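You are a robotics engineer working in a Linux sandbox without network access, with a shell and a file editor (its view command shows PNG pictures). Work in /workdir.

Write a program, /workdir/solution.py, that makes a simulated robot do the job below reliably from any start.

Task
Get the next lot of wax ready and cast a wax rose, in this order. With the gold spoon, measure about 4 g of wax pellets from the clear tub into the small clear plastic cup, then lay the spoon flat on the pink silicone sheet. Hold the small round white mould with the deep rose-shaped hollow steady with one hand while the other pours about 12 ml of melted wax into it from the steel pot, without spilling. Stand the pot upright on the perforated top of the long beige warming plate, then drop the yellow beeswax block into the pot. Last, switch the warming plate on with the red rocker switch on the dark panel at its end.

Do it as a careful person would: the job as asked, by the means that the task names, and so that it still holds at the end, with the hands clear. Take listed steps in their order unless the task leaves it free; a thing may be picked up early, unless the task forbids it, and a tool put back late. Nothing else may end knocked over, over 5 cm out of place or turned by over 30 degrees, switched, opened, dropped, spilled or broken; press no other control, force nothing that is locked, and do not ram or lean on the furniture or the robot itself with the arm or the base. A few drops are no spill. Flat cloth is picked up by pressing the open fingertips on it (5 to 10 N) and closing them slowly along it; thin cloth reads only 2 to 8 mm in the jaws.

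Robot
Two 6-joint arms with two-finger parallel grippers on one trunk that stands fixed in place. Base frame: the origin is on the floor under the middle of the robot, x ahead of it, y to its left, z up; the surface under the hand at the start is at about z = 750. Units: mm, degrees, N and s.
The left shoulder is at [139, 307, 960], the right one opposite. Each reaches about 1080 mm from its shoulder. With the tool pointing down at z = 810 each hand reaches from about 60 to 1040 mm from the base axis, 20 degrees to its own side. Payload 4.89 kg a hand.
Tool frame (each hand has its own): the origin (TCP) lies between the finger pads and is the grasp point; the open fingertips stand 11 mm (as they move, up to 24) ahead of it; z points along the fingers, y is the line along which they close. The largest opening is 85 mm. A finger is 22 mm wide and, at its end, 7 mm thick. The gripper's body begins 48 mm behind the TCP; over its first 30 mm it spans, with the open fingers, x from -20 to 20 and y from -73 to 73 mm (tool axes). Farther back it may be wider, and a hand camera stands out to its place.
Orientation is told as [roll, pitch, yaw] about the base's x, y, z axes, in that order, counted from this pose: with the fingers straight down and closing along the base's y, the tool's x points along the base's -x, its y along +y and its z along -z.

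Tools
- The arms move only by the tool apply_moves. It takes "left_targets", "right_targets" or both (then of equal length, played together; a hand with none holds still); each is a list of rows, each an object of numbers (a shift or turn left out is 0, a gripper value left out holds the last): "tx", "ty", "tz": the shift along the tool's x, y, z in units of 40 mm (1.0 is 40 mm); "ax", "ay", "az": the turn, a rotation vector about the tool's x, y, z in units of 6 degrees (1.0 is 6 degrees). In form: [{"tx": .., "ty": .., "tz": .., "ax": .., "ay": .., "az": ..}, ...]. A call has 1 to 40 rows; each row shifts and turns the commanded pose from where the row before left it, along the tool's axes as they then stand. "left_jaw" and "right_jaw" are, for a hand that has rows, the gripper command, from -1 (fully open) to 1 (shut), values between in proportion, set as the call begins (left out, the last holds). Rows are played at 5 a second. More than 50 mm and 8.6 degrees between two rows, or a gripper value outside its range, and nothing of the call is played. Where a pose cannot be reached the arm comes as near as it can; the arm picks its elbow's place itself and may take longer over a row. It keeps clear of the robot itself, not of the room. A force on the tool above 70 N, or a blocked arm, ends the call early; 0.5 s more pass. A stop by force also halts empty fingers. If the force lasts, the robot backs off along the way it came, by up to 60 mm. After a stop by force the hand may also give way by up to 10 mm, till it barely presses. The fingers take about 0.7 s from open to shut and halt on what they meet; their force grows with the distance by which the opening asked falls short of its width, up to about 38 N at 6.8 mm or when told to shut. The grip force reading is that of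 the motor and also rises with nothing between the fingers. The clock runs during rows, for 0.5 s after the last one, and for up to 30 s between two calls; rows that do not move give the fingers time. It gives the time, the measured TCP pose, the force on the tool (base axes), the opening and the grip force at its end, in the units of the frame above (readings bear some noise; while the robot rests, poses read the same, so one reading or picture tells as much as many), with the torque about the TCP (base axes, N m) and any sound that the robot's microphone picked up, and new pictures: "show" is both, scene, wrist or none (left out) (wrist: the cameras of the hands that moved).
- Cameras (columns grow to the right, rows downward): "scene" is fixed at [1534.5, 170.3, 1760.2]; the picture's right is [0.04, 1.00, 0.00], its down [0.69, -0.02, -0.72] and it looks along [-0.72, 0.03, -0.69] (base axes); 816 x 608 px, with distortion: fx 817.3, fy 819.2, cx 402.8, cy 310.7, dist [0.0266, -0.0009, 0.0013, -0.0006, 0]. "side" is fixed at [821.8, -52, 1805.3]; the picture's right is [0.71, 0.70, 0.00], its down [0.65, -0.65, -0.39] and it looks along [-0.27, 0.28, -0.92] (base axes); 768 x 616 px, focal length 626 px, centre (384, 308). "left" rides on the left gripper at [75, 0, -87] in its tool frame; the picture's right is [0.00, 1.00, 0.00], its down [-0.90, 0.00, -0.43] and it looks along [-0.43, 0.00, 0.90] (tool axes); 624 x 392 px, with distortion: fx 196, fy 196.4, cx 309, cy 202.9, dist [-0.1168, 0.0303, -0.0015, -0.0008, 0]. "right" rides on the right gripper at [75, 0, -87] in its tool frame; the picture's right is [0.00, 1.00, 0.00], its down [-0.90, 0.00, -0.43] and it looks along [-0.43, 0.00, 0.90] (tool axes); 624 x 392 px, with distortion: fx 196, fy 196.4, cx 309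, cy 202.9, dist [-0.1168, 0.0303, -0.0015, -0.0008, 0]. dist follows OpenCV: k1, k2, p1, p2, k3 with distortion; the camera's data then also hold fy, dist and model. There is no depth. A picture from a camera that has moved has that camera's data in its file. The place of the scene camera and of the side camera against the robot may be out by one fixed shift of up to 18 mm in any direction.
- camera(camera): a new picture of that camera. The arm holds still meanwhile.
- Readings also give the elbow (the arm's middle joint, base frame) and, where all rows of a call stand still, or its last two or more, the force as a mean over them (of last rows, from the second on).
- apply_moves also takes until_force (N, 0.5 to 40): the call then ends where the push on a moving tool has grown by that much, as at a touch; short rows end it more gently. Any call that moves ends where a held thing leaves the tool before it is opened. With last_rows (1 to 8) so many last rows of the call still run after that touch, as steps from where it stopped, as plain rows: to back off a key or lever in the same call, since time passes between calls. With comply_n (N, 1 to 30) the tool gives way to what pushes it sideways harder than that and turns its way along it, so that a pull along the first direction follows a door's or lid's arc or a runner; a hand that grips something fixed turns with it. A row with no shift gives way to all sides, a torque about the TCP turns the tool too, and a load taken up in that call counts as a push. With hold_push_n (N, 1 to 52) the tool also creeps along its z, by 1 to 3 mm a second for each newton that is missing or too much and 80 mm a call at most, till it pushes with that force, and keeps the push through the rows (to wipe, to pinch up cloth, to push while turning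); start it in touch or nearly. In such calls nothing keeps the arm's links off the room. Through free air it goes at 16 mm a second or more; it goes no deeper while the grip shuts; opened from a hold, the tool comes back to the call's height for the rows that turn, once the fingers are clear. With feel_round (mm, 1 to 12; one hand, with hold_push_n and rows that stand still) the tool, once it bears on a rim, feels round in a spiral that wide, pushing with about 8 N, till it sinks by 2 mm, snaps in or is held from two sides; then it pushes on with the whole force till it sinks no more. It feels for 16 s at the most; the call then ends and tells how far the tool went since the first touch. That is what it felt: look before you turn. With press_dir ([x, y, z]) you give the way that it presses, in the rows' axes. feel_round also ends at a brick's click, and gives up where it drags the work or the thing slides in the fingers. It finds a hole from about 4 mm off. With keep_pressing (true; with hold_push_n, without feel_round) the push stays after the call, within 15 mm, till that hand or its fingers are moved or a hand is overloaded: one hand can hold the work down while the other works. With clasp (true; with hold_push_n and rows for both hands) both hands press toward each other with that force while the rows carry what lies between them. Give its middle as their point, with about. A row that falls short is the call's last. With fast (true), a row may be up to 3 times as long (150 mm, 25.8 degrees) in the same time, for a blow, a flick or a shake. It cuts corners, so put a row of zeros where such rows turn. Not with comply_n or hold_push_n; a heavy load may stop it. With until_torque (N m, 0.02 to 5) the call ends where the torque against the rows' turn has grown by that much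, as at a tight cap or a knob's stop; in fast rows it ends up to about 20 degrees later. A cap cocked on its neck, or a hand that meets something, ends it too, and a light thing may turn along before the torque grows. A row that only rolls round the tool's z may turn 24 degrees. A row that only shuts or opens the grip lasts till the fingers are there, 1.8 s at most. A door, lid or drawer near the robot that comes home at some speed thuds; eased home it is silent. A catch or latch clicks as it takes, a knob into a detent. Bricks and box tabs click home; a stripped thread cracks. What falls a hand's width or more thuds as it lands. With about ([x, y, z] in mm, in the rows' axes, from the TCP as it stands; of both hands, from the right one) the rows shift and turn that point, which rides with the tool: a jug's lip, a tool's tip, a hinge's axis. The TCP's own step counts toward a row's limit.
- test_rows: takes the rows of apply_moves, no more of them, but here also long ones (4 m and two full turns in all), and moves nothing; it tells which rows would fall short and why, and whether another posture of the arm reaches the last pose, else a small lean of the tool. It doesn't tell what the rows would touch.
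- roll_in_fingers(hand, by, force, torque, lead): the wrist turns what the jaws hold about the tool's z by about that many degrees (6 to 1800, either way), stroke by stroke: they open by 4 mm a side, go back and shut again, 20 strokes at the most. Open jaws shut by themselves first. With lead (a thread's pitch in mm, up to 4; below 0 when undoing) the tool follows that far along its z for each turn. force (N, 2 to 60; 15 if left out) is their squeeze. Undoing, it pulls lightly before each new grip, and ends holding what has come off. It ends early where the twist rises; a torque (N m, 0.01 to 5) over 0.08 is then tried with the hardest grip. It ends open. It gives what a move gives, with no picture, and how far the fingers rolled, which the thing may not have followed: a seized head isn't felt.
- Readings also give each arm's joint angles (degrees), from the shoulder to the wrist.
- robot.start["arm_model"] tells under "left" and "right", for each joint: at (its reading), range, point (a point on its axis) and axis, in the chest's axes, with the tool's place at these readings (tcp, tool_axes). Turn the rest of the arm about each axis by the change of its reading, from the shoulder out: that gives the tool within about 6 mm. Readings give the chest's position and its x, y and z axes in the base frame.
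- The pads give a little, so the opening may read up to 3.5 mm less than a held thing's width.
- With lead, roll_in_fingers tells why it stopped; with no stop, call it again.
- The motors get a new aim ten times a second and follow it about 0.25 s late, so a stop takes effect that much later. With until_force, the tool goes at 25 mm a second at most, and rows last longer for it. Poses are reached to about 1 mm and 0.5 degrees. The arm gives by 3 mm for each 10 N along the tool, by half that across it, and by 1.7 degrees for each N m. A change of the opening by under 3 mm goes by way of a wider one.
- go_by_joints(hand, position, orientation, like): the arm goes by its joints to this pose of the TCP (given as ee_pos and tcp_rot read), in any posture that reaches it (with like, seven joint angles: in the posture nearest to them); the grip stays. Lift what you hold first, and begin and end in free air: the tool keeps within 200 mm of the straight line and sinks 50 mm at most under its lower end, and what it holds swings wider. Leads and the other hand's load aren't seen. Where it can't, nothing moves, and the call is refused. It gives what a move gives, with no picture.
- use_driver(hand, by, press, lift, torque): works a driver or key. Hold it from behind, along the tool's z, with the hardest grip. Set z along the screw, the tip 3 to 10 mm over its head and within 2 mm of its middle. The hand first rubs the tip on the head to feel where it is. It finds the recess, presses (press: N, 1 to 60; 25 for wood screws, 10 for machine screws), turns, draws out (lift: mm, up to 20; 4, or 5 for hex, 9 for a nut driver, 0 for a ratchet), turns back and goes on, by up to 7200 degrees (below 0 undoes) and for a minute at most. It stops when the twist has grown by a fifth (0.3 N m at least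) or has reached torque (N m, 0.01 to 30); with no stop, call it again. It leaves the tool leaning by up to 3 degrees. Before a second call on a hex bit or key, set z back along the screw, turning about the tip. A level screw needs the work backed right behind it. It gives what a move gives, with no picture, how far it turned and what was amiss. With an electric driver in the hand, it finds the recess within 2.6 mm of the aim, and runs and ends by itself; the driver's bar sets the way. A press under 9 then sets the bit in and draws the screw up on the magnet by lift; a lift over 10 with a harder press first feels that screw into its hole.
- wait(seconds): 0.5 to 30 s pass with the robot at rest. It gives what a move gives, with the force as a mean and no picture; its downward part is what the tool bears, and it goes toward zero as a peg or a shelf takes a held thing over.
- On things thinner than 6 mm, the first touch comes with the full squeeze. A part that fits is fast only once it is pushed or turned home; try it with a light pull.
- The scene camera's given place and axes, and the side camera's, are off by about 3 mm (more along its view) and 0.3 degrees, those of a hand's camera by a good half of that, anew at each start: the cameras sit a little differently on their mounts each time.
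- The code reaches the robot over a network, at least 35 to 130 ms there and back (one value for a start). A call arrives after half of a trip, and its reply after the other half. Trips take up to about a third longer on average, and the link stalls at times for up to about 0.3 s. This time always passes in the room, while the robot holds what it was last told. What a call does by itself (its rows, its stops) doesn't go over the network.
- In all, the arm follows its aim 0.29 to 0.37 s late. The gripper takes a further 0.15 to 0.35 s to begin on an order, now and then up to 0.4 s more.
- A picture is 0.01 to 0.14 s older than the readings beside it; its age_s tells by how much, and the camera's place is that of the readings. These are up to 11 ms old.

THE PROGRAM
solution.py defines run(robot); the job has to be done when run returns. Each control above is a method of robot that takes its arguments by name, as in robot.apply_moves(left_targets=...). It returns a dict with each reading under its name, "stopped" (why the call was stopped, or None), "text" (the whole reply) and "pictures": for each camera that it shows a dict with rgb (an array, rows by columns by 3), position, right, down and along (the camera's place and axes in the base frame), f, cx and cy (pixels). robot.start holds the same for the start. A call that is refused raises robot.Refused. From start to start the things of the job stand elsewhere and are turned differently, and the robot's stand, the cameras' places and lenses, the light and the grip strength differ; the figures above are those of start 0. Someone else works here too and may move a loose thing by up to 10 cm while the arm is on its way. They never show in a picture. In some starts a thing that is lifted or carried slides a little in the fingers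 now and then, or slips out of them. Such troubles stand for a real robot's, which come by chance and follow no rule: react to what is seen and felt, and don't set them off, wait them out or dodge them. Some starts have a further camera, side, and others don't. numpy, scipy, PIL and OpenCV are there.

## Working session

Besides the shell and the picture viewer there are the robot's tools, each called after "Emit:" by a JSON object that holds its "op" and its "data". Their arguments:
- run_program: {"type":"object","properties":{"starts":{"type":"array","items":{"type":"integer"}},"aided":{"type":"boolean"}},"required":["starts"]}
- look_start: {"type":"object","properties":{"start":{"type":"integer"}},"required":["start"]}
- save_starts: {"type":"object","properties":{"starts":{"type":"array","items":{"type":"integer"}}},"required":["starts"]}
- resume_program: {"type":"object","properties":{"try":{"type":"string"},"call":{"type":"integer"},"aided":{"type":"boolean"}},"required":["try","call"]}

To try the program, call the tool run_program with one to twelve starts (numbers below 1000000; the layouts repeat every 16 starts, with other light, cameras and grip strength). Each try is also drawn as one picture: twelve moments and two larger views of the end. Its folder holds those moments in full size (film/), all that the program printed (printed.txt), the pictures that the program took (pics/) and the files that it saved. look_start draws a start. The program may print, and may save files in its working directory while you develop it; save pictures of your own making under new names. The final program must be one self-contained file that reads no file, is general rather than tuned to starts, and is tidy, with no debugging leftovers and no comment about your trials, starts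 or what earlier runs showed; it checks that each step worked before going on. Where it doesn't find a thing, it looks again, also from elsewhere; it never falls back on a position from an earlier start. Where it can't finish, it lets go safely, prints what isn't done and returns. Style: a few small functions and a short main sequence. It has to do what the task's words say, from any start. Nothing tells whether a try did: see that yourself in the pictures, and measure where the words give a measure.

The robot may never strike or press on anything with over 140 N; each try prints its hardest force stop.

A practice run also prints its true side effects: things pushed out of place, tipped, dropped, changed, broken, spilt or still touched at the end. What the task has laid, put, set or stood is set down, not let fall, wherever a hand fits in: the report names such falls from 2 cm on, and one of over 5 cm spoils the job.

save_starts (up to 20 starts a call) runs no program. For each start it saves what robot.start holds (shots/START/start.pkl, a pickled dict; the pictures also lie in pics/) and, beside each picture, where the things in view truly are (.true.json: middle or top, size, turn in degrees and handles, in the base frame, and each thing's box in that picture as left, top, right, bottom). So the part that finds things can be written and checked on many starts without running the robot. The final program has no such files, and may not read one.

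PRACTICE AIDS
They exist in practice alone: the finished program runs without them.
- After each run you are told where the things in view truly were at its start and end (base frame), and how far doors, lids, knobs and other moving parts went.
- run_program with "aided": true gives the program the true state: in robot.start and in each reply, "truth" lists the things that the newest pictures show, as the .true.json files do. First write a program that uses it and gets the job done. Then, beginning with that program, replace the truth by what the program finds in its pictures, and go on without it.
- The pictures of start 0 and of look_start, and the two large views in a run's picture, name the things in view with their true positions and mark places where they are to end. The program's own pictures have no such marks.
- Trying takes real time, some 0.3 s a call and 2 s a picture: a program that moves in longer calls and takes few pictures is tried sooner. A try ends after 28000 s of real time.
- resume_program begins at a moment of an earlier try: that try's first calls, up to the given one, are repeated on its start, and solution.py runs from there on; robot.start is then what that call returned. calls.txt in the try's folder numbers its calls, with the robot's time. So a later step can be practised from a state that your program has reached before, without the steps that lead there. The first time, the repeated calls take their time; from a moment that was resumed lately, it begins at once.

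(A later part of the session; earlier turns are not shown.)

```bash
cd /workdir; cat src/f_steps.py
```

```text
# ---------------------------------------------------------------- looking, taking and setting down

HEADINGS = range(0, 360, 15)


def lookout(x, y, heading=0.0, height=330):
    """The upright tool pose whose camera is straight above a place."""
    return tool((x, y, TABLE + height), heading) @ shift(-75)


def survey(job):
    """Look the bench over from above; what is not found so is sought from closer by."""
    pictures = []
    for hand, x, y in [(job.right, 450, -50), (job.right, 450, -280), (job.left, 450, 480), (job.left, 450, 230), (job.left, 780, 340)]:
        hand.travel(lookout(x, y))
        pictures.append(hand.look())
    for name in ("plate", "sheet", "tub", "pot", "mould", "block", "spoon", "cup"):
        pose = find(name, pictures, job.things)
        if pose is not None:
            job.things[name] = pose
        else:
            hand = job.right if name in ("pot", "mould") else job.left
            hand.other.park()
            locate(hand, name)


def search(hand, name):
    """Pictures from where the hand is, then from around a thing's last place, then from all over the bench."""
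    yield hand.look()
    places = [(x, y) for y in (340, 520, 160, -20, -200, -360)[::hand.side] for x in (560, 400, 760)]
    if name in hand.things:
        last = hand.things[name][:2, 3]
        places = [last + aside for aside in ((0, 0), (0, 110), (110, 0), (0, -110), (-110, 0))] + places
    for x, y in places:
        try:
            hand.travel(hand.choose([(0, [lookout(x, y, heading, 260) @ inv(hand.grip)]) for heading in HEADINGS])[0])
        except NoRoom:
            continue
        yield hand.look()


def locate(hand, name):
    for picture in search(hand, name):
        pose = find_close(name, picture, hand.things)
        if pose is not None:
            hand.things[name] = pose
            return picture
    raise Failed(f"the {name} was not found")


def approach(hand, name, ways, **options):
    """Go to the start of the best of some ways laid out in a thing's frame, till a look finds the thing unmoved."""
    for _ in range(5):
        expected = hand.things[name]
        way = hand.choose([(handicap, expected @ way) for handicap, way in ways], (name,))
        hand.travel(way[0], **options)
        locate(hand, name)
        way = hand.things[name] @ inv(expected) @ way
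        if distance(way[0], hand.pose()) < 15:
            return way
    raise Failed(f"the {name} does not stay put")


def pick_up(hand, name, variants, hover, opening, widths, lift):
    """Grip a thing and lift it. The variants are (handicap, turn, lean) for the grips that will do."""
    if hand.held == name:
        return
    hand.other.park()
    grip = LOADS[name][0]
    grips = [(handicap, frame(grip[:3, 3], turn, lean) @ shift(*-grip[:3, 3]) @ grip) for handicap, turn, lean in variants]
    way = approach(hand, name, [(handicap, [pose @ shift(z=-hover), pose @ shift(z=-25), pose]) for handicap, pose in grips],
                   opening=opening)
    hand.move(*way[:2], step=20)
    if name == "spoon":
        hand.move(way[2] @ shift(z=-7), step=10)
        hand.move(way[2] @ shift(z=5), step=1.5, until_force=2)
    elif hand.move(way[2], step=10, until_force=4):
        raise Failed(f"the {hand.name} hand met something on its way to the {name}")
    hand.move(rest=6, opening=0)
    if not widths[0] < hand.width() < widths[1]:
        raise Failed(f"the {hand.name} hand missed the {name}")
    hand.carry(name)
    hand.move(shift(z=lift) @ hand.pose(), step=10)


def set_down(hand, pose):
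    """Lower what is held till it touches, let go and draw back."""
    if not (hand.move(shift(z=12) @ pose, step=5, until_force=4) or hand.move(shift(z=-20) @ pose, step=1.5, until_force=2.5)):
        raise Failed(f"the {hand.held} touched nothing")
    let_go(hand, pose)


def let_go(hand, pose):
    hand.things[hand.held] = level(hand.pose(), pose[2, 3] - TABLE)
    hand.carry(None)
    hand.move(rest=5, opening=hand.width() + 16)
    hand.move(hand.aim @ shift(z=-80), step=15)


def put_aside(hand):
    """Set what is held down on the nearest free place of the table."""
    start, far_edge = hand.pose(), hand.things["plate"][0, 3] - 160
    places = [frame((x, y, TABLE + LEVELS.get(hand.held, 0)), heading_of(start) + turn)
              for x in far_edge - np.array([0, 60, 120, 180]) for y in range(-300, 550, 60) for turn in (0, -60, 60)]
    way = hand.choose([(distance(place, start) / 20, [shift(z=45) @ place, place]) for place in places])
    hand.travel(way[0], turn=5)
    set_down(hand, way[1])


def withdraw(hand):
    """Come clear of the work: an empty hand opens and draws back, a load is raised and set level."""
    pose = hand.pose()
    at_work = pose[2, 3] < TABLE + 70 or hand.room([pose]) < min(hand.room([pose], BULK), 5)
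    if hand.held == "pot":
        hand.move(level(pose, pose[2, 3] - TABLE + 30 * at_work), step=10, turn=3)
    elif hand.held:
        hand.move(shift(z=80 * at_work) @ pose, level(pose, pose[2, 3] - TABLE + 80 * at_work), step=10, turn=4)
    elif at_work:
        hand.move(rest=5, opening=min(hand.width() + 20, 85))
        hand.move(pose @ shift(z=-30), shift(z=45) @ pose @ shift(z=-65), step=15)


def ease_off(hand):
    """Step out of a pose so cramped that no way leads on from it."""
    for _ in range(4):
        if hand.room([hand.pose()]) < 3:
            steps = [frame(hand.pose()[:3, 3] + (x, y, z), turn) @ shift(*-hand.pose()[:3, 3]) @ hand.pose()
                     for z, x, y, turn in itertools.product((25, 0), (0, -25, 25), (0, -25, 25), (0, -10, 10))]
            hand.move(max(steps, key=lambda pose: hand.room([pose])), step=15, turn=5)


# ---------------------------------------------------------------- the pellets

def bowl_path(heading, stages):
    """Spoon poses over a vessel from (distance past its middle, height, nose-down pitch)."""
    return frame(heading=heading) @ np.array([frame((ahead, 0, height), pitch=pitch) for ahead, height, pitch in stages])


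SCOOP = [(42, 110, 0), (-5, 100, 40), (-5, 80, 55), (-5, 40, 55), (8, 19, 55), (20, 18, 41), (22, 30, 34), (22, 45, 25),
         (22, 65, 10), (22, 88, 0)]
TIP_IN = [(42, 95, 0), (-3, 80, 0), (-3, 58, 0), (-3, 50, 25), (-3, 45, 45), (-3, 42, 70), (-3, 70, 55)]


def take_spoon(hand):
    pick_up(hand, "spoon", [(2 * abs(turn), turn, 0) for turn in (0, -7, 7, -12, 12)], 100, 22, (2.5, 9), 70)
    return spoonful(hand)


def scoop(hand, at_most):
    """Take a spoonful from the tub and tip back what is too much; gives its grams."""
    way = approach(hand, "tub", [(0, bowl_path(heading, SCOOP)) for heading in HEADINGS])
    spoonful(hand)
    hand.move(*way[1:4], step=15)
    hand.move(*way[4:8], step=6, turn=3)
    hand.move(*way[8:], step=10, turn=4)
    grams = spoonful(hand)
    for pitch in range(28, 70, 4):
        if grams <= at_most:
            break
        hand.move(way[-1] @ frame((-22, 0, -18), pitch=20), way[-1] @ frame((-22, 0, -26), pitch=pitch), step=10, turn=4, rest=2)
        hand.move(way[-1] @ frame((-22, 0, -18), pitch=20), way[-1], step=10, turn=4)
        grams = spoonful(hand)
    return grams


def tip_into_cup(job):
    """Empty the spoon into the cup and count what went in."""
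    hand = job.left
    way = approach(hand, "cup", [(0, bowl_path(heading, TIP_IN)) for heading in HEADINGS])
    grams = spoonful(hand)
    hand.move(*way[1:3], step=12)
    hand.move(*way[3:6], step=10, turn=4, rest=3)
    job.grams += grams
    hand.move(way[6], way[0], step=15)
    job.grams -= spoonful(hand)


def measure_pellets(job):
    take_spoon(job.left)
    for _ in range(12):
        if job.grams > 3.65:
            locate(job.left, "cup")
            return
        if scoop(job.left, 4.35 - job.grams) > 0.05:
            tip_into_cup(job)
    raise Failed("the spoon takes up too little")


def lay_spoon(job):
    hand = job.left
    take_spoon(hand)
    ways = [(abs(turn) / 2, [frame((0, 0, height), end + turn) @ shift(60) for height in (110, 40)])
            for end in (0, 180) for turn in (0, -15, 15, -30, 30)]
    way = approach(hand, "sheet", ways)
    spoonful(hand)
    hand.move(*way, step=15)
    set_down(hand, shift(z=-33) @ way[1])
    locate(hand, "spoon")
    if distance(job.things["spoon"] @ shift(-60), job.things["sheet"]) > 40:
        raise Failed("the spoon does not lie in the middle of the sheet")


# ---------------------------------------------------------------- the casting

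def pouring(mould, azimuth, spout, tilt, back=0.0):
    """The pot tilted over one spout (1 or -1), whose lip points along the azimuth at the mould's middle."""
    height = np.interp(tilt, (0, 25, 42, 60), (106, 88, 65, 57))
    return frame(above(mould, height), azimuth) @ shift(-back) @ frame(heading=-90 * spout, roll=-spout * tilt) @ shift(0, -63 * spout, -61)


def pour_path(mould, azimuth, spout, tilt):
    return np.array([pouring(mould, azimuth, spout, *stage) for stage in ((0, 70), (25, 45), (42, 0), (tilt, 0))])


def hold_path(mould, azimuth):
    hold = tool(above(mould, 23), azimuth, 62) @ shift(z=-5)
    return np.array([shift(z=45) @ hold @ shift(z=-65), shift(z=3) @ hold @ shift(z=-55), hold])


def casting_plans(pourer, grip):
    """Ways to cast, as (room, azimuth, spout, azimuth of the holding hand); first the roomiest, with the pot over the table."""
    things, side = pourer.things, pourer.side
    blocks, load, plans = obstacles(things, ("mould", "pot")), carried(inv(grip), POT), []
    for spout, azimuth in itertools.product((1, -1), range(0, 360, 10)):
        way = pour_path(things["mould"], azimuth, spout, 57)
        tools, overhang = way @ grip, max(things["plate"][0, 3] - 410 - way[0, 0, 3], 0)
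        room = clearance(side, tools, blocks, load)
        for aside in (-15, 0, 15, 30, 45, 60) if room > 0 else ():
            hold = hold_path(things["mould"], azimuth + spout * aside)
            least = min(room, clearance(-side, hold, blocks, other=body(side, tools).reshape(-1, 4)),
                        ball_gap(carried(hold[-1], HAND), carried(tools, load).reshape(-1, 4)) + 15)
            plans.append((least / (1 + overhang / 50), azimuth, spout, azimuth + spout * aside))
    return sorted((plan for plan in plans if plan[0] > 0), reverse=True)


def plan_casting(pourer):
    """The best way to cast that both hands can get to; if there is none, the pot is put down for the other hand."""
    mould, holder = pourer.things["mould"], pourer.other
    for _, azimuth, spout, hold_azimuth in casting_plans(pourer, pourer.grip)[:40]:
        pour, hold = pour_path(mould, azimuth, spout, 57), hold_path(mould, hold_azimuth)
        if not pourer.mishaps(pour) + holder.mishaps(hold) and pourer.route(pour[0])[0] >= 0 and holder.route(hold[0], pour[0])[0] >= 3:
            return azimuth, spout, hold_azimuth
    put_aside(pourer)
    raise NoRoom(f"the {pourer.name} hand has no room to pour")


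def choose_pourer(job):
    """The hand that has the pot; else the right one, unless it is short of room and the left has more."""
    def room(hand):
        plans, grip = casting_plans(hand, POT_SEAT) or [(-100,)], job.things["pot"] @ POT_GRIP
        return min(plans[0][0], clearance(hand.side, [grip @ shift(z=-90), grip], obstacles(job.things, ("pot",))), 12)

    return job.holding("pot") or max((job.right, job.left), key=room)


def take_pot(hand):
    """Have the pot level and well in hand; if it has slid, set it down and grip it anew."""
    for _ in range(3):
        pick_up(hand, "pot", [(3 * abs(turn), turn, 0) for turn in (0, -6, 6)], 90, 56, (29, 40), 45)
        grip = pot_in_hand(hand)
        if grip is not None:
            hand.grip = grip
        hand.move(level(hand.pose(), max(hand.pose()[2, 3] - TABLE, 45)), step=10, turn=3)
        if rim_gap(grip, POT_SEAT) < 25:
            return
        hand.other.park()
        put_aside(hand)
    raise Failed("the pot keeps sliding in the fingers")


def check_pot(hand):
    if rim_gap(pot_in_hand(hand), hand.grip) > 7:
        raise Failed("the pot slid in the fingers")


def hold_mould(holder, pourer):
    """Bring the pot beside the mould and close the free hand round it; gives the pour's azimuth and spout."""
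    for _ in range(4):
        holder.park()
        expected = holder.things["mould"]
        azimuth, spout, hold_azimuth = plan_casting(pourer)
        pourer.travel(pouring(expected, azimuth, spout, 0, 70), turn=5)
        holder.travel(hold_path(expected, hold_azimuth)[0], opening=85)
        locate(holder, "mould")
        way = hold_path(holder.things["mould"], hold_azimuth)
        if distance(way[0], holder.pose()) < 15:
            holder.move(way[1], step=15)
            if holder.move(way[2], step=10, until_force=4):
                raise Failed(f"the {holder.name} hand met something on its way to the mould")
            holder.move(rest=7, opening=60)
            if holder.width() < 61.5:
                raise Failed(f"the {holder.name} hand missed the mould")
            return azimuth, spout
    raise Failed("the mould does not stay put")


def pour_once(hand, azimuth, spout, tilt):
    """Tilt the pot over the mould till the wax has run, and right it again. Nothing runs yet where the grip is checked."""
    way = pour_path(hand.things["mould"], azimuth, spout, tilt)
    for stages in (way[:1], way[:3]):
        hand.move(*stages, step=12, turn=3)
        check_pot(hand)
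    hand.move(way[3], turn=0.6, rest=20)
    hand.move(way[2], turn=2, rest=3)
    hand.move(way[1], way[0], step=12, turn=3)


def cast_rose(job):
    """Pour a little further each time, till the mould holds enough."""
    pourer = choose_pourer(job)
    holder = pourer.other
    take_pot(pourer)
    azimuth, spout = hold_mould(holder, pourer)
    volume = wax_cast(holder)
    tilt = 49.5 + volume / 5
    while volume < 10.7:
        if tilt > 58:
            raise Failed("too little wax runs from the pot")
        pour_once(pourer, azimuth, spout, tilt)
        before, volume = volume, wax_cast(holder)
        tilt += np.clip((11.5 - volume) / 5 - (volume - before) / 25, 0.1 if volume > before + 1 else 0.4, 1.5)
    withdraw(holder)


# ---------------------------------------------------------------- the warming plate

def stand_pot(job):
    """Stand the pot in the middle of the plate, its handle clear of the block and of the switch."""
    hand = job.holding("pot") or job.left
    hand.other.park()
    take_pot(hand)
    places = [job.things["plate"] @ frame((0, 0, 30), heading) for heading in range(-180, 16, 15)]
    way = hand.choose([(max(240 - distance(place @ shift(190), job.things["block"]), 0), [place, place @ shift(23, 0, 47)])
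                       for place in places], ("plate",))
    hand.travel(way[0], turn=5)
    check_pot(hand)
    set_down(hand, shift(z=-30) @ way[0])
    locate(hand, "pot")
    if distance(job.things["pot"], job.things["plate"]) > 20:
        raise Failed("the pot does not stand in the middle of the plate")


def take_block(job):
    """Pick the block up with whichever hand has room for it; gives that hand."""
    for hand in (job.holding("block") or job.left, job.right):
        with suppress(NoRoom):
            pick_up(hand, "block", [(abs(lean), turn, lean) for turn in (0, 180) for lean in (0, -10, 10, -20, 20)], 90, 50, (24, 35), 45)
            return hand
    raise NoRoom("neither hand has room at the block")


def drop_block(job):
    hand = take_block(job)
    way = approach(hand, "pot", [(0, [frame(heading=heading) @ shift(*place) for place in ((50, 0, 110), (0, 0, 85), (0, 0, 20))])
                                 for heading in HEADINGS])
    hand.move(*way[1:], step=15)
    let_go(hand, shift(z=-17) @ way[2])
    hand.move(way[0] @ LOADS["block"][0])
    locate(hand, "block")


def switch_on(job):
    hand = job.left
    job.right.park()
    job.things["switch"] = job.things["plate"] @ shift(60, 169, -73)
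    press = tool((0, 0, 0), 90, 45) @ shift(-11, 0, -24)
    way = approach(hand, "switch", [(0, [shift(0, y, z) @ press for y, z in ((50, 25), (15, 0), (-10, 0))])], opening=50)
    clicks = hand.clicks
    hand.move(way[1], step=15, rest=3, opening=0)
    hand.move(way[2], step=1.5, until_force=8)
    hand.move(way[1], way[0], step=15)
    if hand.clicks == clicks:
        raise Failed("the switch did not click")


# ---------------------------------------------------------------- the job

STEPS = [(survey, "find the things"), (measure_pellets, "measure 4 g of pellets into the cup"),
         (lay_spoon, "lay the spoon on the sheet"), (cast_rose, "pour 12 ml of wax into the mould"),
         (stand_pot, "stand the pot on the plate"), (drop_block, "drop the block into the pot"),
         (switch_on, "switch the plate on")]


class Job:
    """The hands, the things seen, and how far the work has come."""

    def __init__(self, robot):
        self.robot, self.things, self.grams = robot, {}, 0.0
        self.left, self.right = Hand(robot, "left", 1, self.things), Hand(robot, "right", -1, self.things)
        self.left.other, self.right.other = self.right, self.left

    def holding(self, name):
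        return next((hand for hand in (self.left, self.right) if hand.held == name), None)

    def works(self, action, subject):
        try:
            action(subject)
            return True
        except (Failed, self.robot.Refused) as trouble:
            print(f"{action.__name__}: {trouble}")
            return False

    def attempt(self, step):
        for _ in range(5):
            if self.works(step, self):
                return True
            for action, hand in itertools.product((withdraw, ease_off), (self.right, self.left)):
                self.works(action, hand)
        return False

    def clear_hands(self):
        for hand in sorted((self.left, self.right), key=lambda hand: bool(hand.held)):
            if not hand.held or self.works(put_aside, hand):
                self.works(Hand.park, hand)


def run(robot):
    job, to_do = Job(robot), list(STEPS)
    while to_do and job.attempt(to_do[0][0]):
        to_do.pop(0)
    job.clear_hands()
    if to_do:
        print("Not done:", "; ".join(words for _, words in to_do))
```

```bash
cd /workdir; cat src/a_geometry.py src/b_room.py src/c_hand.py
```

```text
"""Measure wax pellets, cast a wax rose and put the pot on the warming plate.

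Lengths are in mm, angles in degrees, poses are 4 x 4 matrices in the robot's base frame.
"""
import itertools
from contextlib import suppress

import cv2
import numpy as np
from numpy.linalg import inv, norm
from scipy.spatial.transform import Rotation

TABLE = 750.0
UP = np.array([0.0, 0.0, 1.0])
DOWN = np.diag([-1.0, 1.0, -1.0, 1.0])


class Failed(Exception):
    """A step did not work."""


class NoRoom(Failed):
    """A move was not begun, for want of a clear way."""


# ---------------------------------------------------------------- geometry

def frame(place=(0, 0, 0), heading=0.0, pitch=0.0, roll=0.0):
    pose = np.eye(4)
    pose[:3, :3] = Rotation.from_euler("xyz", [roll, pitch, heading], degrees=True).as_matrix()
    pose[:3, 3] = place
    return pose


def shift(x=0.0, y=0.0, z=0.0):
    return frame((x, y, z))


def tool(place, heading=0.0, lean=0.0):
    """A tool pose, fingers down, with the wrist leaning towards the heading."""
    return frame(place, heading, lean) @ DOWN


def above(pose, height):
    """The place at a height over the table that lies straight above or below a pose."""
    return np.array([pose[0, 3], pose[1, 3], TABLE + height])


def heading_of(pose):
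    return np.degrees(np.arctan2(pose[1, 1], pose[0, 1])) - 90


def swing_between(a, b):
    return (heading_of(b) - heading_of(a) + 180) % 360 - 180


def level(pose, height):
    """A pose set level at a height over the table."""
    return frame(above(pose, height), heading_of(pose))


def apply(pose, points):
    return points @ np.swapaxes(pose[..., :3, :3], -1, -2) + pose[..., None, :3, 3]


def turn_between(a, b):
    return Rotation.from_matrix(a[:3, :3].T @ b[:3, :3]).as_rotvec(degrees=True)


def blend(a, b, share):
    pose = a.copy()
    pose[:3, :3] = a[:3, :3] @ Rotation.from_rotvec(share * turn_between(a, b), degrees=True).as_matrix()
    pose[:3, 3] += share * (b[:3, 3] - a[:3, 3])
    return pose


def distance(a, b):
    return norm(a[:3, 3] - b[:3, 3])


def alike(a, b):
    return distance(a, b) < 50 and norm(turn_between(a, b)) < 12


def ring(radius, z, count=90):
    angle = np.linspace(0, 2 * np.pi, count, endpoint=False)
    return np.stack([radius * np.cos(angle), radius * np.sin(angle), z + 0 * angle], -1)


# ---------------------------------------------------------------- reach and clearance
# Arms, hands and loads are covered by balls (x, y, z, radius).

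def balls(points, radius):
    return np.concatenate([points, np.full(points.shape[:-1] + (1,), radius)], -1)


def carried(poses, shape):
    places = apply(poses, shape[:, :3])
    return np.concatenate([places, np.broadcast_to(shape[:, 3:], places.shape[:-1] + (1,))], -1)


HAND = np.array([(0, 0, -75, 34), (0, 0, -105, 39), (0, 0, -140, 39), (0, 0, -175, 41), (0, 0, -210, 42),
                 (0, 0, -255, 43), (-42, 0, -100, 24), (80, 0, -98, 21)]
                + [(0, s * y, z, r) for s in (-1, 1)
                   for y, z, r in [(28, 10, 11), (36, -18, 15), (42, -40, 19), (42, -66, 23)]], float)
KNUCKLES = np.array([(0, -42, -66, 33), (0, 42, -66, 33)], float)
POT = np.concatenate([balls(ring(61, 57, 20), 8), balls(ring(48, 32, 12), 10), balls(ring(38, 12, 12), 12),
                      [(-100, 0, 52, 20), (130, 0, 68, 14), (155, 0, 70, 14), (180, 0, 72, 14)]])
SPOON = np.array([(0, 0, 3, 12), (-40, 0, 0, 5), (-70, 0, 0, 5), (-130, 0, 0, 8)], float)
BLOCK = np.array([(-10, 0, 12, 17), (10, 0, 12, 17)], float)
NOTHING = np.zeros((0, 4))
JOINT_RANGE = np.array([(-170, -95, 20, -66, 12, -175), (170, 112, 164, 273, 168, 175)])


def posture(side, poses):
    """Solve the arm (side 1 left, -1 right) for tool poses: degrees to spare, and the balls of its four parts."""
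    def dot(a, b):
        return (a * b).sum(-1)

    def rod(a, b, radius, count):
        return balls(a[:, None] + np.linspace(0, 1, count)[:, None] * (b - a)[:, None], radius)

    along, camera = poses[:, :3, 2], poses[:, :3, 0]
    wrist = poses[:, :3, 3] - 242 * along
    base = np.broadcast_to([60, 420 * side, 960], wrist.shape)
    x, y, _ = (wrist - base).T
    swing = np.arctan2(y, x) + side * np.arcsin(np.minimum(134 / np.hypot(x, y), 1))
    out = np.stack([np.cos(swing), np.sin(swing), 0 * swing], -1)
    across = side * np.cross(out, UP)
    link = side * np.cross(across, along)
    link /= norm(link, axis=-1, keepdims=True) + 1e-9
    reach = wrist - 100 * link - 134 * across - base
    bend = np.arccos(np.clip((dot(reach, reach) - 425 ** 2 - 392 ** 2) / (2 * 425 * 392), -1, 1))
    lean = np.arctan2(dot(reach, out), reach[:, 2]) - np.arctan2(392 * np.sin(bend), 425 + 392 * np.cos(bend))
    nod = (lean + bend - np.arctan2(dot(link, out), link[:, 2]) + np.pi / 2 + 1.3) % (2 * np.pi) - 1.3
    roll = side * np.arctan2(dot(np.cross(link, camera), along), -dot(link, camera))
    joints = np.degrees(np.stack([-side * swing, lean, bend, nod, np.arccos(dot(along, across)), np.unwrap(roll)], -1))
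    spare = np.minimum(joints - JOINT_RANGE[0], JOINT_RANGE[1] - joints).min()
    elbow = base + 425 * (np.sin(lean)[:, None] * out + np.cos(lean)[:, None] * UP)
    shoulder = base + 138 * across
    parts = [[rod(wrist, wrist - 115 * link, 46, 3), rod(wrist - 100 * link, base + reach + 15 * across, 50, 3)],
             [rod(1.06 * (base + reach) - 0.06 * elbow, elbow, 58, 8)],
             [rod(elbow, elbow + 150 * across, 65, 3), rod(elbow + 138 * across, shoulder, 64, 7)],
             [rod(shoulder, shoulder - 30 * UP, 95, 2), rod(base, base - 120 * UP, 75, 2)]]
    return min(spare, np.hypot(x, y).min() / 4 - 45), [np.concatenate(part, 1) for part in parts]


def ball_gap(a, b):
    gaps = norm(a[..., :, None, :3] - b[..., None, :, :3], axis=-1) - a[..., :, None, 3] - b[..., None, :, 3]
    return gaps.min(initial=1e3)


def block_gap(shape, blocks):
    """Gap between balls and upright rounded blocks (x, y, half x, half y, rounding, top)."""
    shape = shape.reshape(-1, 1, 4)
    aside = np.maximum(norm(np.maximum(abs(shape[..., :2] - blocks[:, :2]) - blocks[:, 2:4], 0), axis=-1) - blocks[:, 4], 0)
    return (np.hypot(aside, np.maximum(shape[..., 2] - blocks[:, 5], 0)) - shape[..., 3]).min()


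def obstacles(things, without=()):
    """The robot's stand, the things seen, and the cluttered bench beside and behind the warming plate."""
    blocks = [(50, 0, 125, 545, 0, 800), (-20, 0, 0, 0, 30, 2000)]
    for name, pose in things.items():
        for x, y, half_x, half_y, rounding, top in BULK.get(name, ()) if name not in without else ():
            blocks.append((*(pose @ (x, y, 0, 1))[:2], half_x, half_y, rounding, pose[2, 3] + top))
    return np.array(blocks, float)


BULK = {"tub": [(0, 0, 0, 0, 53, 70)], "cup": [(0, 0, 0, 0, 27, 45)], "mould": [(0, 0, 0, 0, 35, 36)],
        "block": [(0, 0, 0, 0, 27, 16)],
        "pot": [(0, 0, 0, 0, 72, 62), (-95, 0, 0, 0, 22, 62), (115, 0, 0, 0, 25, 72), (170, 0, 0, 0, 25, 76)],
        "plate": [(0, 0, 50, 94, 0, 0), (11, 16, 82, 146, 0, -44), (250, -400, 290, 300, 0, -60),
                  (100, -870, 120, 120, 0, 20), (420, 200, 160, 170, 0, 200), (215, 420, 0, 0, 65, 100),
                  (40, 520, 0, 0, 90, -30), (-36, 374, 0, 0, 55, -84)]}


def body(side, poses, load=NOTHING):
    return np.concatenate([carried(poses, np.concatenate([HAND, load])), *posture(side, poses)[1]], 1)


def clearance(side, poses, blocks, load=NOTHING, other=NOTHING):
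    """The least room in mm along tool poses; a degree of joint travel counts as 2 mm."""
    poses = np.array(poses)
    spare, (wrist, forearm, upper_arm, shoulder) = posture(side, poses)
    if spare < 0:
        return 2 * spare - 50
    hand = carried(poses, np.concatenate([HAND, load]))
    links = np.concatenate([wrist, forearm, upper_arm], 1)
    return min(2 * spare, block_gap(hand, blocks), block_gap(links, blocks), (links[..., 2] - links[..., 3]).min() - TABLE,
               ball_gap(hand, other), ball_gap(links, other) - 10, ball_gap(hand, forearm) + 12,
               ball_gap(carried(poses, KNUCKLES), forearm), ball_gap(hand, upper_arm), ball_gap(hand, shoulder),
               ball_gap(wrist, upper_arm) - 18)


def route_poses(start, goal, turn, heights, bulge):
    """Straight up, across between two heights while turning about the vertical, and straight down."""
    end = frame(heading=-turn) @ goal
    way = [start]
    for share in np.linspace(0, 1, 3 + int(abs(turn) / 15 + distance(start, goal) / 40)):
        pose = frame(heading=share * turn) @ blend(start, end, share)
        place = start[:2, 3] + share * (goal[:2, 3] - start[:2, 3]) + np.sin(np.pi * share) * np.array(bulge)
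        pose[:3, 3] = (*place, np.interp(share, (0, 1), heights))
        way.append(pose)
    return np.array(way + [goal])


def best_route(side, start, goal, blocks, grip, load, other):
    """The roomiest low and short way for a load (grip: the tool in the load's frame), as (room, poses)."""
    swing = swing_between(start, goal)
    ends = np.array([start[2, 3], goal[2, 3]])
    routes = [((abs(extra) + norm(bulge) + abs(heights - ends).sum()) / 40 + rise / 12, swing + extra, heights + rise, bulge)
              for extra in (0, np.copysign(360, -swing)) for heights in (ends, np.full(2, ends.max()))
              for rise in (0, 30, 70, 130, 220) for bulge in ((0, 0), (120, 0), (-120, 0), (0, 150), (0, -150))]
    best_merit, best = -np.inf, (-100, None)
    for detour, *route in sorted(routes, key=lambda route: route[0]):
        if 30 - detour <= best_merit:
            break
        way = route_poses(start, goal, *route)
        if posture(side, way @ grip)[0] > -3:
            room = min(clearance(side, way[1:-1] @ grip, blocks, carried(inv(grip), load), other), 30)
            if room - detour + 100 * min(room - 5, 0) > best_merit:
                best_merit, best = room - detour + 100 * min(room - 5, 0), (room, way[1:])
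    return best

# ---------------------------------------------------------------- the hands

# The pot's two handle wires are taken so deep that the fingertips curl round under them; that tips it a little into its seat.
POT_GRIP, POT_SEAT = tool((71, 0, 39), 0, 22), tool((73, 0, 36.5), 0, 16.5)

# For each thing that is carried: the tool's pose in the thing's frame, its balls, and the longest row in mm.
LOADS = {None: (np.eye(4), NOTHING, 45), "spoon": (tool((-103, 0, 17), 180), SPOON, 20),
         "pot": (POT_GRIP, POT, 20), "block": (tool((0, 0, 27)), BLOCK, 30)}


class Hand:
    """An arm with its gripper and camera. While it holds a thing, poses are those of that thing."""

    def __init__(self, robot, name, side, things):
        self.robot, self.name, self.side, self.things = robot, name, side, things
        self.other, self.reply, self.clicks, self.missed = None, robot.start, 0, []
        self.aim = self.tool()
        self.carry(None)

    def carry(self, name):
        self.held, self.held_width = name, self.width()
        self.grip, self.load, self.stride = LOADS[name]
        self.things.pop(name, None)

    def width(self):
        return self.reply[self.name + "_gripper_width"]

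    def tool(self):
        roll, pitch, yaw = self.reply[self.name + "_tcp_rot"]
        return frame(self.reply[self.name + "_ee_pos"], yaw, pitch, roll) @ DOWN

    def pose(self):
        return self.aim @ inv(self.grip)

    def body(self, pose=None):
        aim = self.aim if pose is None else pose @ self.grip
        return body(self.side, aim[None], carried(inv(self.grip), self.load))[0]

    def rows(self, way, step, turn):
        stages = [self.pose()]
        for pose in way:
            start, angle = stages[-1], norm(turn_between(stages[-1], pose))
            sweep = distance(start, pose) + np.radians(angle) * norm(self.grip[:3, 3])
            count = int(max(distance(start, pose) / step, angle / turn, sweep / 48)) + 1
            stages += [blend(start, pose, (k + 1) / count) for k in range(count)]
        tools = [stage @ self.grip for stage in stages]
        return [dict(zip(("tx", "ty", "tz", "ax", "ay", "az"),
                         map(float, [*(inv(a) @ b)[:3, 3] / 40, *turn_between(a, b) / 6]))) for a, b in zip(tools, tools[1:])]

    def move(self, *way, step=None, turn=8, rest=0, opening=None, **options):
        """Pass through poses and rest for some rows. True if the touch asked for with until_force ended the move."""
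        rows = self.rows(way, step or self.stride, turn) + [{"tx": 0.0}] * rest
        if opening is not None:
            options[self.name + "_jaw"] = 1 - 2 * opening / 85
        for first in range(0, len(rows), 40):
            self.reply = self.robot.apply_moves(**{self.name + "_targets": rows[first:first + 40]}, **options)
            self.clicks += "click" in self.reply["text"]
            stopped = self.reply["stopped"]
            if stopped:
                break
        goal, reached = way[-1] @ self.grip if way else self.aim, self.tool()
        astray = distance(goal, reached) > 8 or norm(turn_between(goal, reached)) > 4
        self.aim = reached if stopped or astray else blend(goal, reached, 0.2 if way else 0)
        if self.held and (self.width() < self.held_width / 2 or "left the tool" in (stopped or "")):
            name, self.things[self.held] = self.held, level(self.pose(), 0)
            self.carry(None)
            raise Failed(f"the {name} slipped out of the {self.name} hand")
        touched = "until_force" in options and "asked" in (stopped or "")
        if (stopped or astray) and not touched:
            self.missed.append(reached)
            raise Failed(f"the {self.name} hand did not get there ({stopped or 'out of reach'})")
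        return touched

    def look(self):
        self.move(rest=1, show="wrist")
        return self.reply["pictures"][self.name]

    def room(self, way, without=()):
        return clearance(self.side, np.array(way) @ self.grip, obstacles(self.things, without),
                         carried(inv(self.grip), self.load), self.other.body())

    def route(self, goal, other_at=None):
        return best_route(self.side, self.pose(), goal, obstacles(self.things), self.grip, self.load, self.other.body(other_at))

    def travel(self, goal, **options):
        room, way = self.route(goal)
        if room < 0:
            raise NoRoom(f"the {self.name} hand has no clear way")
        self.move(*way, **options)

    def mishaps(self, way):
        """How often the hand has been stopped at poses like these."""
        return sum(any(alike(miss, pose @ self.grip) for pose in way) for miss in self.missed)

    def choose(self, ways, without=()):
        """The best of some (handicap, poses) ways: roomy, with little turning, and unlike those that went wrong."""
        def merit(handicap, way):
            return min(self.room(way, without), 30) - handicap - 40 * self.mishaps(way) - abs(swing_between(self.pose(), way[0])) / 30

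        for _, way in sorted(ways, key=lambda way: -merit(*way))[:12]:
            if self.room(way, without) >= 0 and self.route(way[0])[0] >= 0:
                return np.array(way)
        raise NoRoom(f"the {self.name} hand has no room to work")

    def park(self):
        rest = tool((480, 420 * self.side, TABLE + 330))
        if distance(rest, self.aim) > 20:
            self.travel(rest)
```

```bash
cd /workdir; cat src/d_sight.py src/e_find.py; cat dev/log.py dev/trace.py; cat dev/sum.sh
```

```text
# ---------------------------------------------------------------- pictures

def project(picture, points):
    """Pixels of points; those behind the camera fall far outside the picture."""
    axes = np.array([picture["right"], picture["down"], picture["along"]])
    x, y, depth = np.moveaxis((points - picture["position"]) @ axes.T, -1, 0)
    x, y = x / np.maximum(depth, 1), y / np.maximum(depth, 1)
    k1, k2, p1, p2, k3 = picture.get("dist", np.zeros(5))
    r = x * x + y * y
    gain = 1 + r * (k1 + r * (k2 + r * k3))
    u = picture["cx"] + picture["f"] * (x * gain + 2 * p1 * x * y + p2 * (r + 2 * x * x))
    v = picture["cy"] + picture.get("fy", picture["f"]) * (y * gain + p1 * (r + 2 * y * y) + 2 * p2 * x * y)
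    return np.where(((depth > 1) & (r < 6))[..., None], np.stack([u, v], -1), -1e4)


def sample(image, pixels):
    pixels = pixels.astype(np.float32)
    return cv2.remap(image, pixels[..., 0], pixels[..., 1], cv2.INTER_LINEAR, borderValue=(np.nan,) * 4)


def blur(image, sigma):
    return cv2.GaussianBlur(image, (0, 0), sigma)


def ramp(value, low, high):
    return np.clip((value - low) / (high - low), 0, 1)


def colours(picture, sigma):
    return np.log(blur(picture["rgb"].astype(np.float32), sigma) + 12)


def brightness(picture):
    return np.log(blur(picture["rgb"].astype(np.float32).mean(2), 0.7) + 12)


def nearest_edges(image, pixels, normals, reach):
    """Along each normal, the offset and the height of a step in brightness, the outermost clear one first."""
    offsets = np.arange(-reach - 1, reach + 1.01, 0.25)
    values = sample(image, pixels[:, None] + offsets[:, None] * normals[:, None])
    steps, offsets = np.nan_to_num(abs(values[:, 8:] - values[:, :-8])), offsets[4:-4]
    peaks = (steps >= np.roll(steps, 1, 1)) & (steps >= np.roll(steps, -1, 1))
    best = (peaks * np.minimum(steps, 0.1) * (1 + 0.3 * offsets / reach - 0.2 * (offsets / reach) ** 2)).argmax(1)
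    return offsets[best], steps[np.arange(len(best)), best]


def fit_outline(picture, image, pose, outline, leeway, reaches=(8, 6, 4, 3, 2, 2)):
    """Move a pose till its outline (a closed line) lies on edges; also the share in view that does.

    The leeway is how far the pose may be out along and about each of its axes."""
    def moved(change):
        return pose @ shift(z=outline[0, 2]) @ frame(change[:3], *change[:2:-1]) @ shift(z=-outline[0, 2])

    def pixels(change):
        return project(picture, apply(moved(change), outline))

    change, stiffness = np.zeros(6), np.diag(1 / np.square(leeway))
    for reach in reaches:
        now = pixels(change)
        along = np.roll(now, -1, 0) - np.roll(now, 1, 0)
        normals = along[:, ::-1] * (-1, 1) / (norm(along, axis=1, keepdims=True) + 1e-9)
        offsets, steps = nearest_edges(image, now, normals, reach)
        slopes = np.stack([((pixels(change + 0.01 * axis) - now) * normals).sum(1) * 100 for axis in np.eye(6)], 1)
        misses = offsets
        for scale in np.geomspace(reach, max(reach / 6, 0.4), 6):
            weighted = slopes.T * np.clip(steps / 0.06 - 0.5, 0, 1) / (1 + (misses / scale) ** 2) ** 2
            update = np.linalg.solve(weighted @ slopes + stiffness, weighted @ offsets - stiffness @ change)
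            misses = offsets - slopes @ update
        change = change + update
    return moved(change), np.sum((abs(misses) < 1) & (steps > 0.06)) / max(np.count_nonzero(steps), len(steps) / 2)


def best_fit(picture, image, starts, outline, leeway):
    return max((fit_outline(picture, image, start, outline, leeway) for start in starts), key=lambda fit: fit[1])


def pot_outline():
    """The outer edge of the pot's rim, with a spout on either side of the handle."""
    off_handle = 90 - abs(np.arange(0, 360, 2) % 180 - 90)
    radius, z = (np.interp(off_handle, (0, 72, 78, 82, 86, 90), values) for values in
                 ((67.1, 67.4, 68.6, 70.6, 72.9, 73.7), (61.8, 61.6, 61.6, 60.7, 59.8, 59.8)))
    return ring(radius, z, 180)


def spoon_outline():
    angle = np.linspace(0, 2.95, 50)
    x, y = np.r_[15.5 * np.cos(angle), np.linspace(-17, -70, 18)], np.r_[10.5 * np.sin(angle), np.full(18, 1.7)]
    return np.stack([np.r_[x, x[:0:-1]], np.r_[y, -y[:0:-1]], np.zeros(2 * len(x) - 1)], -1)


def hollow_outline():
    """The five petals of the mould's mouth."""
    return ring(22.1 + 4.3 * abs(np.cos(np.radians(7.5 * np.arange(120)))), 36, 120)

# ---------------------------------------------------------------- finding things
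# A thing is a few flat shapes, each at its own height and each standing out from its margin in some quality.
# A shape gives the distance to its edge, negative inside.

def qualities(picture):
    """For each pixel, from 0 to 1, how dark, how yellow and so on it is beside the white table."""
    if "qualities" not in picture:
        image = colours(picture, 0.7)
        bench = image[:240].reshape(-1, 3)
        red, green, blue = cv2.split(image - np.median(bench[bench[:, 2] > np.percentile(bench[:, 2], 60)], 0))
        shade = -(red + green + blue) / 3
        detail = shade - blur(shade, 1.5)
        grey = ramp(shade, 0.15, 0.35) * ramp(shade, 1.3, 1) * ramp(abs(green - blue), 0.3, 0.15)
        picture["qualities"] = {
            "dark": ramp(shade, 0.1, 0.5), "brown": ramp(shade, 0.1, 0.5) * ramp(red - blue, 0.03, 0.15),
            "yellow": ramp(green - blue, 0.15, 0.55), "pink": ramp(blue - green, 0.1, 0.25) * ramp(red - green, 0.2, 0.5),
            "red": ramp(red - green, 0.3, 0.6) * ramp(red - blue, 0.3, 0.5), "dots": ramp(detail, 0, 0.04),
            "edge": ramp(np.hypot(*np.gradient(shade)), 0.01, 0.04),
            "grainy": grey * ramp(np.sqrt(cv2.cornerMinEigenVal(detail, 5).clip(0)), 0.002, 0.008)}
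    return picture["qualities"]


def disc(radius, lobes=0.0):
    return lambda x, y: np.hypot(x, y) - radius - lobes * np.cos(5 * np.arctan2(y, x))


def box(half_x, half_y):
    return lambda x, y: np.maximum(abs(x) - half_x, abs(y) - half_y)


def border(shape, half_width):
    return lambda x, y: abs(shape(x, y) + 1) - half_width


def spoon_shape(x, y):
    return np.minimum(np.hypot(x / 1.48, y) - 10.5, box(62, np.where(x < -118, 4, 2.2))(x + 75, y))


def rim_shape(x, y):
    return np.hypot(x, y) - np.maximum(67.2, 74 - 0.35 * abs(x))


def wires_shape(x, y):
    return box(55, 3)(x - 132, abs(y) - np.interp(x, (70, 190), (16, 11)))


def holes_shape(x, y):
    x, y = x + 5 + 0.038 * y, y + 3.5 - 0.038 * x
    return disc(2)(x - 13 * np.clip(np.round(x / 13), -2, 2), y - 13.5 * np.clip(np.round(y / 13.5), -5, 5))


# name: (the least score, how far it extends, its headings, [(shape, height over its frame, quality, margin)])
LOOKS = {"plate": (0.35, 90, range(-12, 13, 3), [(holes_shape, 0, "dots", 14)]),
         "sheet": (0.55, 160, range(-45, 46, 3), [(box(108, 79), 0, "pink", 20)]),
         "tub": (0.28, 70, [0], [(disc(43), 27, "grainy", 25), (border(disc(51), 3), 70, "edge", 5)]),
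         "pot": (0.27, 200, range(0, 360, 4), [(rim_shape, 61.5, "brown", 12), (border(rim_shape, 2.5), 61.5, "edge", 5),
                                               (wires_shape, 68, "edge", 10)]),
         "mould": (0.62, 36, range(0, 72, 12), [(disc(24.5, 2), 36, "dark", 6)]),
         "block": (0.62, 38, range(0, 180, 10), [(box(22.5, 15), 16, "yellow", 8)]),
         "spoon": (0.4, 148, range(0, 360, 3), [(spoon_shape, -2, "yellow", 8)]),
         "switch": (0.35, 20, [0], [(box(8, 6), -5, "red", 6)]),
         "cup": (0.52, 30, [0], None)}
LEVELS = {"plate": 109, "sheet": 8, "spoon": 7}


def plan_points(count, scale):
    steps = scale * np.arange(-count, count + 1)
    return np.stack(np.meshgrid(steps, steps, 0), -1)[:, :, 0]


def shape_scores(picture, name, places, scale, headings):
    """How well a thing's shapes stand out, for each heading at each place of a grid."""
    _, extent, _, layers = LOOKS[name]
    inner, outer = int(extent / scale), len(places) // 2
    stencil, points = plan_points(inner, scale), plan_points(inner + outer, scale) + places[outer, outer]
    smoothing = 0.4 * scale * picture["f"] / (picture["position"][2] - places[0, 0, 2])
    scores = np.ones((len(headings), *places.shape[:2]))
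    for shape, height, quality, margin in layers:
        plan = np.nan_to_num(sample(blur(qualities(picture)[quality], smoothing), project(picture, points + height * UP)))
        for score, heading in zip(scores, headings):
            edge = shape(*np.moveaxis(apply(frame(heading=-heading), stencil)[..., :2], -1, 0))
            inside, around = ramp(edge, scale / 2, -scale / 2), ramp(edge - margin, scale / 2, -scale / 2)
            kernel = inside / inside.sum() - (around - inside) / (around - inside).sum()
            score *= cv2.matchTemplate(plan, kernel.astype(np.float32), cv2.TM_CCORR).clip(0) ** (1 / len(layers))
    return scores


def cup_scores(picture, places):
    """The clear cup shows only as glints or a slight, sharp step in brightness round its rim, with plain table outside."""
    light = brightness(picture)
    matt = cv2.morphologyEx(light, cv2.MORPH_OPEN, np.ones((3, 3)))
    image = np.dstack([blur(matt, 0.5), blur(cv2.dilate(light - matt, np.ones((3, 3))), 0.8)])
    step, votes = (picture["position"][2] - TABLE - 45) / 110, []
    for outward in ring(1, 0, 32):
        wall, inside, rim, outside, beyond = (sample(image, project(picture, places + radius * outward + 45 * UP)).T
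                                              for radius in (20, 27 - step, 26.7, 27 + step, 27 + 3 * step))
        uneven, clear = abs(beyond[0] - outside[0]), (abs(outside[0] - inside[0]) < 0.15) & (abs(outside[0] - wall[0] - 0.08) < 0.16)
        votes.append(clear * np.maximum(ramp(outside[0] - inside[0] - 2 * uneven, 0, 0.015),
                                        ramp(rim[1] - 1.5 * beyond[1] - uneven / 2, 0.003, 0.012)))
    return np.nan_to_num(votes).mean(0).T[None]


def match(picture, name, centre, half, scale, headings, allowed=lambda places: 1):
    places = plan_points(int(half / scale), scale) + centre
    scores = cup_scores(picture, places) if name == "cup" else shape_scores(picture, name, places, scale, headings)
    scores *= allowed(places)
    turn, row, column = np.unravel_index(scores.argmax(), scores.shape)
    return scores.max(), frame(places[row, column], headings[turn])


def refine(picture, name, pose, half=8):
    turns = np.unique(np.linspace(-1, 1, 9) * np.ptp(LOOKS[name][2][:2]))
    return match(picture, name, pose[:3, 3], half, (picture["position"][2] - pose[2, 3]) / 300, heading_of(pose) + turns)


def find(name, pictures, things):
    """The pose of a thing in the picture that shows it best, or None. Loose things lie this side of the plate."""
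    def allowed(places):
        free = (places[..., 0] > 270) & (places[..., 1] < 680)
        if name not in ("plate", "sheet"):
            free &= places[..., 0] < things["plate"][0, 3] - 75
        for other in {"pot", "tub", "mould", "block"} & set(things) - {name}:
            free &= norm(places - things[other][:3, 3], axis=-1) > BULK[other][0][4]
        return free

    least, extent, headings, _ = LOOKS[name]
    found = []
    for picture in pictures:
        centre = np.array([*picture["position"][:2], TABLE + LEVELS.get(name, 0)])
        height = picture["position"][2] - centre[2]
        _, pose = match(picture, name, centre, 0.8 * height, max(height / 170, extent / 50), headings, allowed)
        found.append(refine(picture, name, pose, 15 if name == "plate" else 8))
    score, pose = max(found, key=lambda fit: fit[0])
    return pose if score > least else None


def find_near(name, picture, pose):
    score, pose = refine(picture, name, match(picture, name, pose[:3, 3], 30, 1.5, LOOKS[name][2])[1])
    return pose if score > LOOKS[name][0] else None


def find_rim(picture, pose):
    """The exact pose of the pot where it stands upright near a pose, or None."""
    starts = [pose @ shift(x, y) for x in (-14, 0, 14) for y in (-14, 0, 14)]
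    fit, share = best_fit(picture, brightness(picture), starts, pot_outline(), [4, 4, 2, 0.01, 0.01, 2])
    return level(fit, pose[2, 3] - TABLE) if share > 0.5 else None


def find_close(name, picture, things):
    """The pose of a thing in a picture from close by, or None. What lies off the table is sought near its last place."""
    raised = name in things and things[name][2, 3] > TABLE + LEVELS.get(name, 0) + 4
    pose = things[name] if raised else find(name, [picture], things)
    if name == "pot" and pose is not None:
        return find_rim(picture, pose)
    return find_near(name, picture, pose) if raised else pose


# ---------------------------------------------------------------- measuring

PELLET = 0.04  # grams


def spoonful(hand):
    """Measure how the level spoon sits in the fingers; gives the grams of pellets, from how much gold they hide."""
    picture, nominal = hand.look(), hand.tool() @ inv(LOADS["spoon"][0])
    gold, expected = ramp(colours(picture, 0.6) @ np.float32([1, 0, -1]), 0.3, 1.3), hand.tool() @ inv(hand.grip)
    for slides in ([(0, 0, 0)], itertools.product((-10, 0, 10), (-8, 0, 8), (-24, -12, 0, 12))):
        bowl, share = best_fit(picture, gold / 2, [expected @ shift(*slide) for slide in slides], spoon_outline(), [3, 2, 2, 0.1, 0.1, 0.1])
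        if share > 0.3:
            break
    else:
        raise Failed("the spoon's bowl is not seen")
    if share > 0.65:
        x, y, z = (inv(nominal) @ bowl)[:3, 3]
        hand.grip = inv(frame((x, y, z), *np.degrees(np.arctan2((y, -z), 103 + x)))) @ LOADS["spoon"][0]
    inside = np.array([ring(radius, 0) * (15, 10, 1) for radius in np.sqrt(np.linspace(0.02, 0.98, 25))])
    hidden = np.mean(sample(gold, project(picture, apply(bowl, inside))) < 0.15)
    return PELLET * np.interp(hidden, (0.05, 0.06, 0.35, 0.62, 0.88, 1), (0, 1, 9, 23, 33, 37))


def wax_cast(hand):
    """Measure where the held mould stands; gives the ml of wax in it, from the height of the tinted line on its far wall."""
    picture = hand.look()
    _, mould = match(picture, "mould", hand.things["mould"][:3, 3], 9, 0.5, range(0, 72, 4))
    mould, share = fit_outline(picture, brightness(picture), mould, hollow_outline(), [3, 3, 4, 0.01, 0.01, 5], (5, 4, 3, 2, 2))
    if share < 0.6:
        raise Failed("the mould's hollow is not seen")
    hand.things["mould"] = level(mould, 0)
    camera, heights = apply(inv(mould), np.array([picture["position"]]))[0] * (1, 1, 0), np.arange(12, 34, 0.25)
    far = ring(1, 0, 60) @ camera < 0.3 * norm(camera)
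    tint = colours(picture, 0.8) @ np.float32([-0.7, 1, -0.3])
    rings = [sample(tint, project(picture, apply(mould, np.array([ring(21 + out, z, 60)[far] for z in heights])))).mean(1)
             for out in (-1.8, -0.9, 0.9, 1.8)]
    line = np.dot((0.5, 0.5, -0.5, -0.5), rings)
    return np.interp(heights[line.argmax()], (13, 15.3, 21.4, 30), (1, 2.6, 8, 19)) if line.max() > 0.007 else 0


def pot_in_hand(hand):
    """The tool's pose in the frame of the held pot, from its rim; as it was if that is dim, None if it is not seen."""
    picture = hand.look()
    seat, pivot = hand.tool() @ inv(POT_SEAT), shift(70, 0, 61)
    slid = [seat @ pivot @ frame((-0.4 * sag, aside, -sag), 0, -droop, roll) @ inv(pivot) for sag in (0, 6, 14, 24)
            for droop in (0, 7, 14) for aside, roll in ((0, 0), (-5, 0), (5, 0), (0, -8), (0, 8))]
    fit, share = best_fit(picture, brightness(picture), [hand.tool() @ inv(hand.grip), *slid], pot_outline(), [3, 2, 3, 3, 3, 2])
    return inv(fit) @ hand.tool() if share > 0.72 else hand.grip if share > 0.5 else None


def rim_gap(grip, other):
    """How far the pot's rim lies apart in two grips."""
    if grip is None:
        return np.inf
    return norm(apply(inv(grip), pot_outline()) - apply(inv(other), pot_outline()), axis=1).max()


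# ======== development wrapper
import os, sys, pickle, traceback, time
LOG = []; SHOTS = []
def note(*a):
    line = ' '.join(str(np.round(x, 2).tolist()) if isinstance(x, (np.ndarray, float, np.floating)) else str(x) for x in a)
    open('log.txt', 'a').write(line + '\n')
def chain():
    f = sys._getframe(2); names = []
    while f and f.f_code.co_name != 'run':
        if f.f_code.co_name not in ('move', 'wrapped', '<genexpr>', '<listcomp>', 'real_run'): names.append(f.f_code.co_name)
        f = f.f_back
    return '/'.join(names[::-1])
class Proxy:
    def __init__(s, r): s.r = r; s.start = r.start; s.Refused = r.Refused; s.n = 0; s.truth = {}; s.job = None
    def __getattr__(s, name):
        def call(**kw):
            r = getattr(s.r, name)(**kw); s.n += 1; tag = chain()
            h = 'left' if 'left_targets' in kw or kw.get('camera') == 'left' else 'right'
            extra = [l for l in r['text'].split('\n') if not l.startswith(('time_s', 'left', 'right', 'chest', 'truth'))]
            note(s.n, r['time_s'], tag, h[0], len(kw.get(h + '_targets', ())), r[h + '_ee_pos'], r[h + '_tcp_rot'], 'F', r[h + '_wrist_force'], 'w', r[h + '_gripper_width'], r[h + '_grip_force'], str(extra)[:260] if extra else '')
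            if r.get('pictures'):
                s.truth = {t['name']: t for t in r.get('truth', [])}
                for c, p in r['pictures'].items():
                    hand = getattr(s.job, c, None)
                    SHOTS.append(dict(n=s.n, tag=tag, cam=c, t=r['time_s'], truth=s.truth, pic={**{k: v for k, v in p.items() if k != 'rgb'}, 'png': cv2.imencode('.png', p['rgb'])[1]},
                        reply={k: v for k, v in r.items() if k.startswith(('left_', 'right_'))}, things=dict(s.job.left.things), held=hand and hand.held, grip=hand and hand.grip, extra=dict(EXTRA)))
            return r
        return call
EXTRA = {}
real_run, real_job = run, Job
def Job(robot):
    robot.job = real_job(robot); return robot.job
def run(robot):
    global PROXY, START
    PROXY = Proxy(robot); t0 = time.time()
    try: START = int(os.getcwd().split('start')[-1].split('_')[0])
    except ValueError: START = 0
    try: real_run(PROXY)
    except Exception as e:
        note(traceback.format_exc()); print('EXC', repr(e))
    pickle.dump(SHOTS, open('shots.pkl', 'wb'))

NAMES = dict(plate='warming plate top', sheet='pink silicone mould sheet', tub='tub of wax pellets', pot='steel melting pot', mould='white rose mould',
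             block='yellow beeswax block', spoon='gold wax spoon', cup='small weighing cup', switch='red warming plate switch')
def true_pose(name, t):
    if name == 'plate': return frame(t['top'])
    if name == 'switch': return frame(t['handles'][0])
    x, y, z = t['centre']
    if name == 'sheet': return frame((x, y, 758))
    if name == 'pot': return frame((x, y, t['foot_top_z'][0]), t['yaw']) @ shift(-41)
    if name == 'spoon': return frame((x, y, 757), t['yaw'] + 180) @ shift(60)
    return frame((x, y, 750), t['yaw'] if name == 'block' else 0)
def _trace(name, show):
    f = globals()[name]
    def wrapped(*a, **k):
        r = f(*a, **k); note('>>', name, *show(r, *a)); return r
    wrapped.__name__ = name
    globals()[name] = wrapped
def _found(r, name, pic, things):
    if r is None: return [name, 'NONE']
    out = [name, r[:3, 3], round(heading_of(r))]
    if name in things: out += ['moved', float(round(distance(r, things[name])))]
    t = PROXY.truth.get(NAMES[name])
    if t: out += ['err', (r - true_pose(name, t))[:2, 3]]
    return out
_trace('find_close', _found)
_trace('spoonful', lambda r, h: [float(r / PELLET), 'bowl', (LOADS['spoon'][0] @ inv(h.grip))[:3, 3], 'total', float(PROXY.job.grams)])
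_trace('wax_cast', lambda r, h: [float(r), h.things['mould'][:2, 3]])
_trace('pot_in_hand', lambda r, h: ['NONE'] if r is None else ['dim'] if r is h.grip else [float(rim_gap(r,h.grip)), turn_between(inv(POT_SEAT), inv(r))])
_trace('pour_once', lambda r, h, a, s, t: [a, s, float(t)])
_trace('tip_into_cup', lambda r, j: ['grams', float(j.grams)])
_init = Failed.__init__
Failed.__init__ = lambda s, *a: (note('>> FAILED', *a), _init(s, *a))[1]
for d in runs/$1*; do echo -n "${d:14} "; awk '/>> tip_into_cup/{g=$4} />> wax_cast/{s=s sprintf(" %.1f",$3)} />> pour_once/{s=s sprintf(" [%.1f]",$5); az=$3} /pour_once (l|r) /{h=$4} /click/{c++} />> pot_in_hand NONE/{pf++} />> FAILED/{f++} END{print "g",g,h,az,s,"clicks",c+0,"unseated",pf+0,"failed",f+0}' $d/log.txt; done
```

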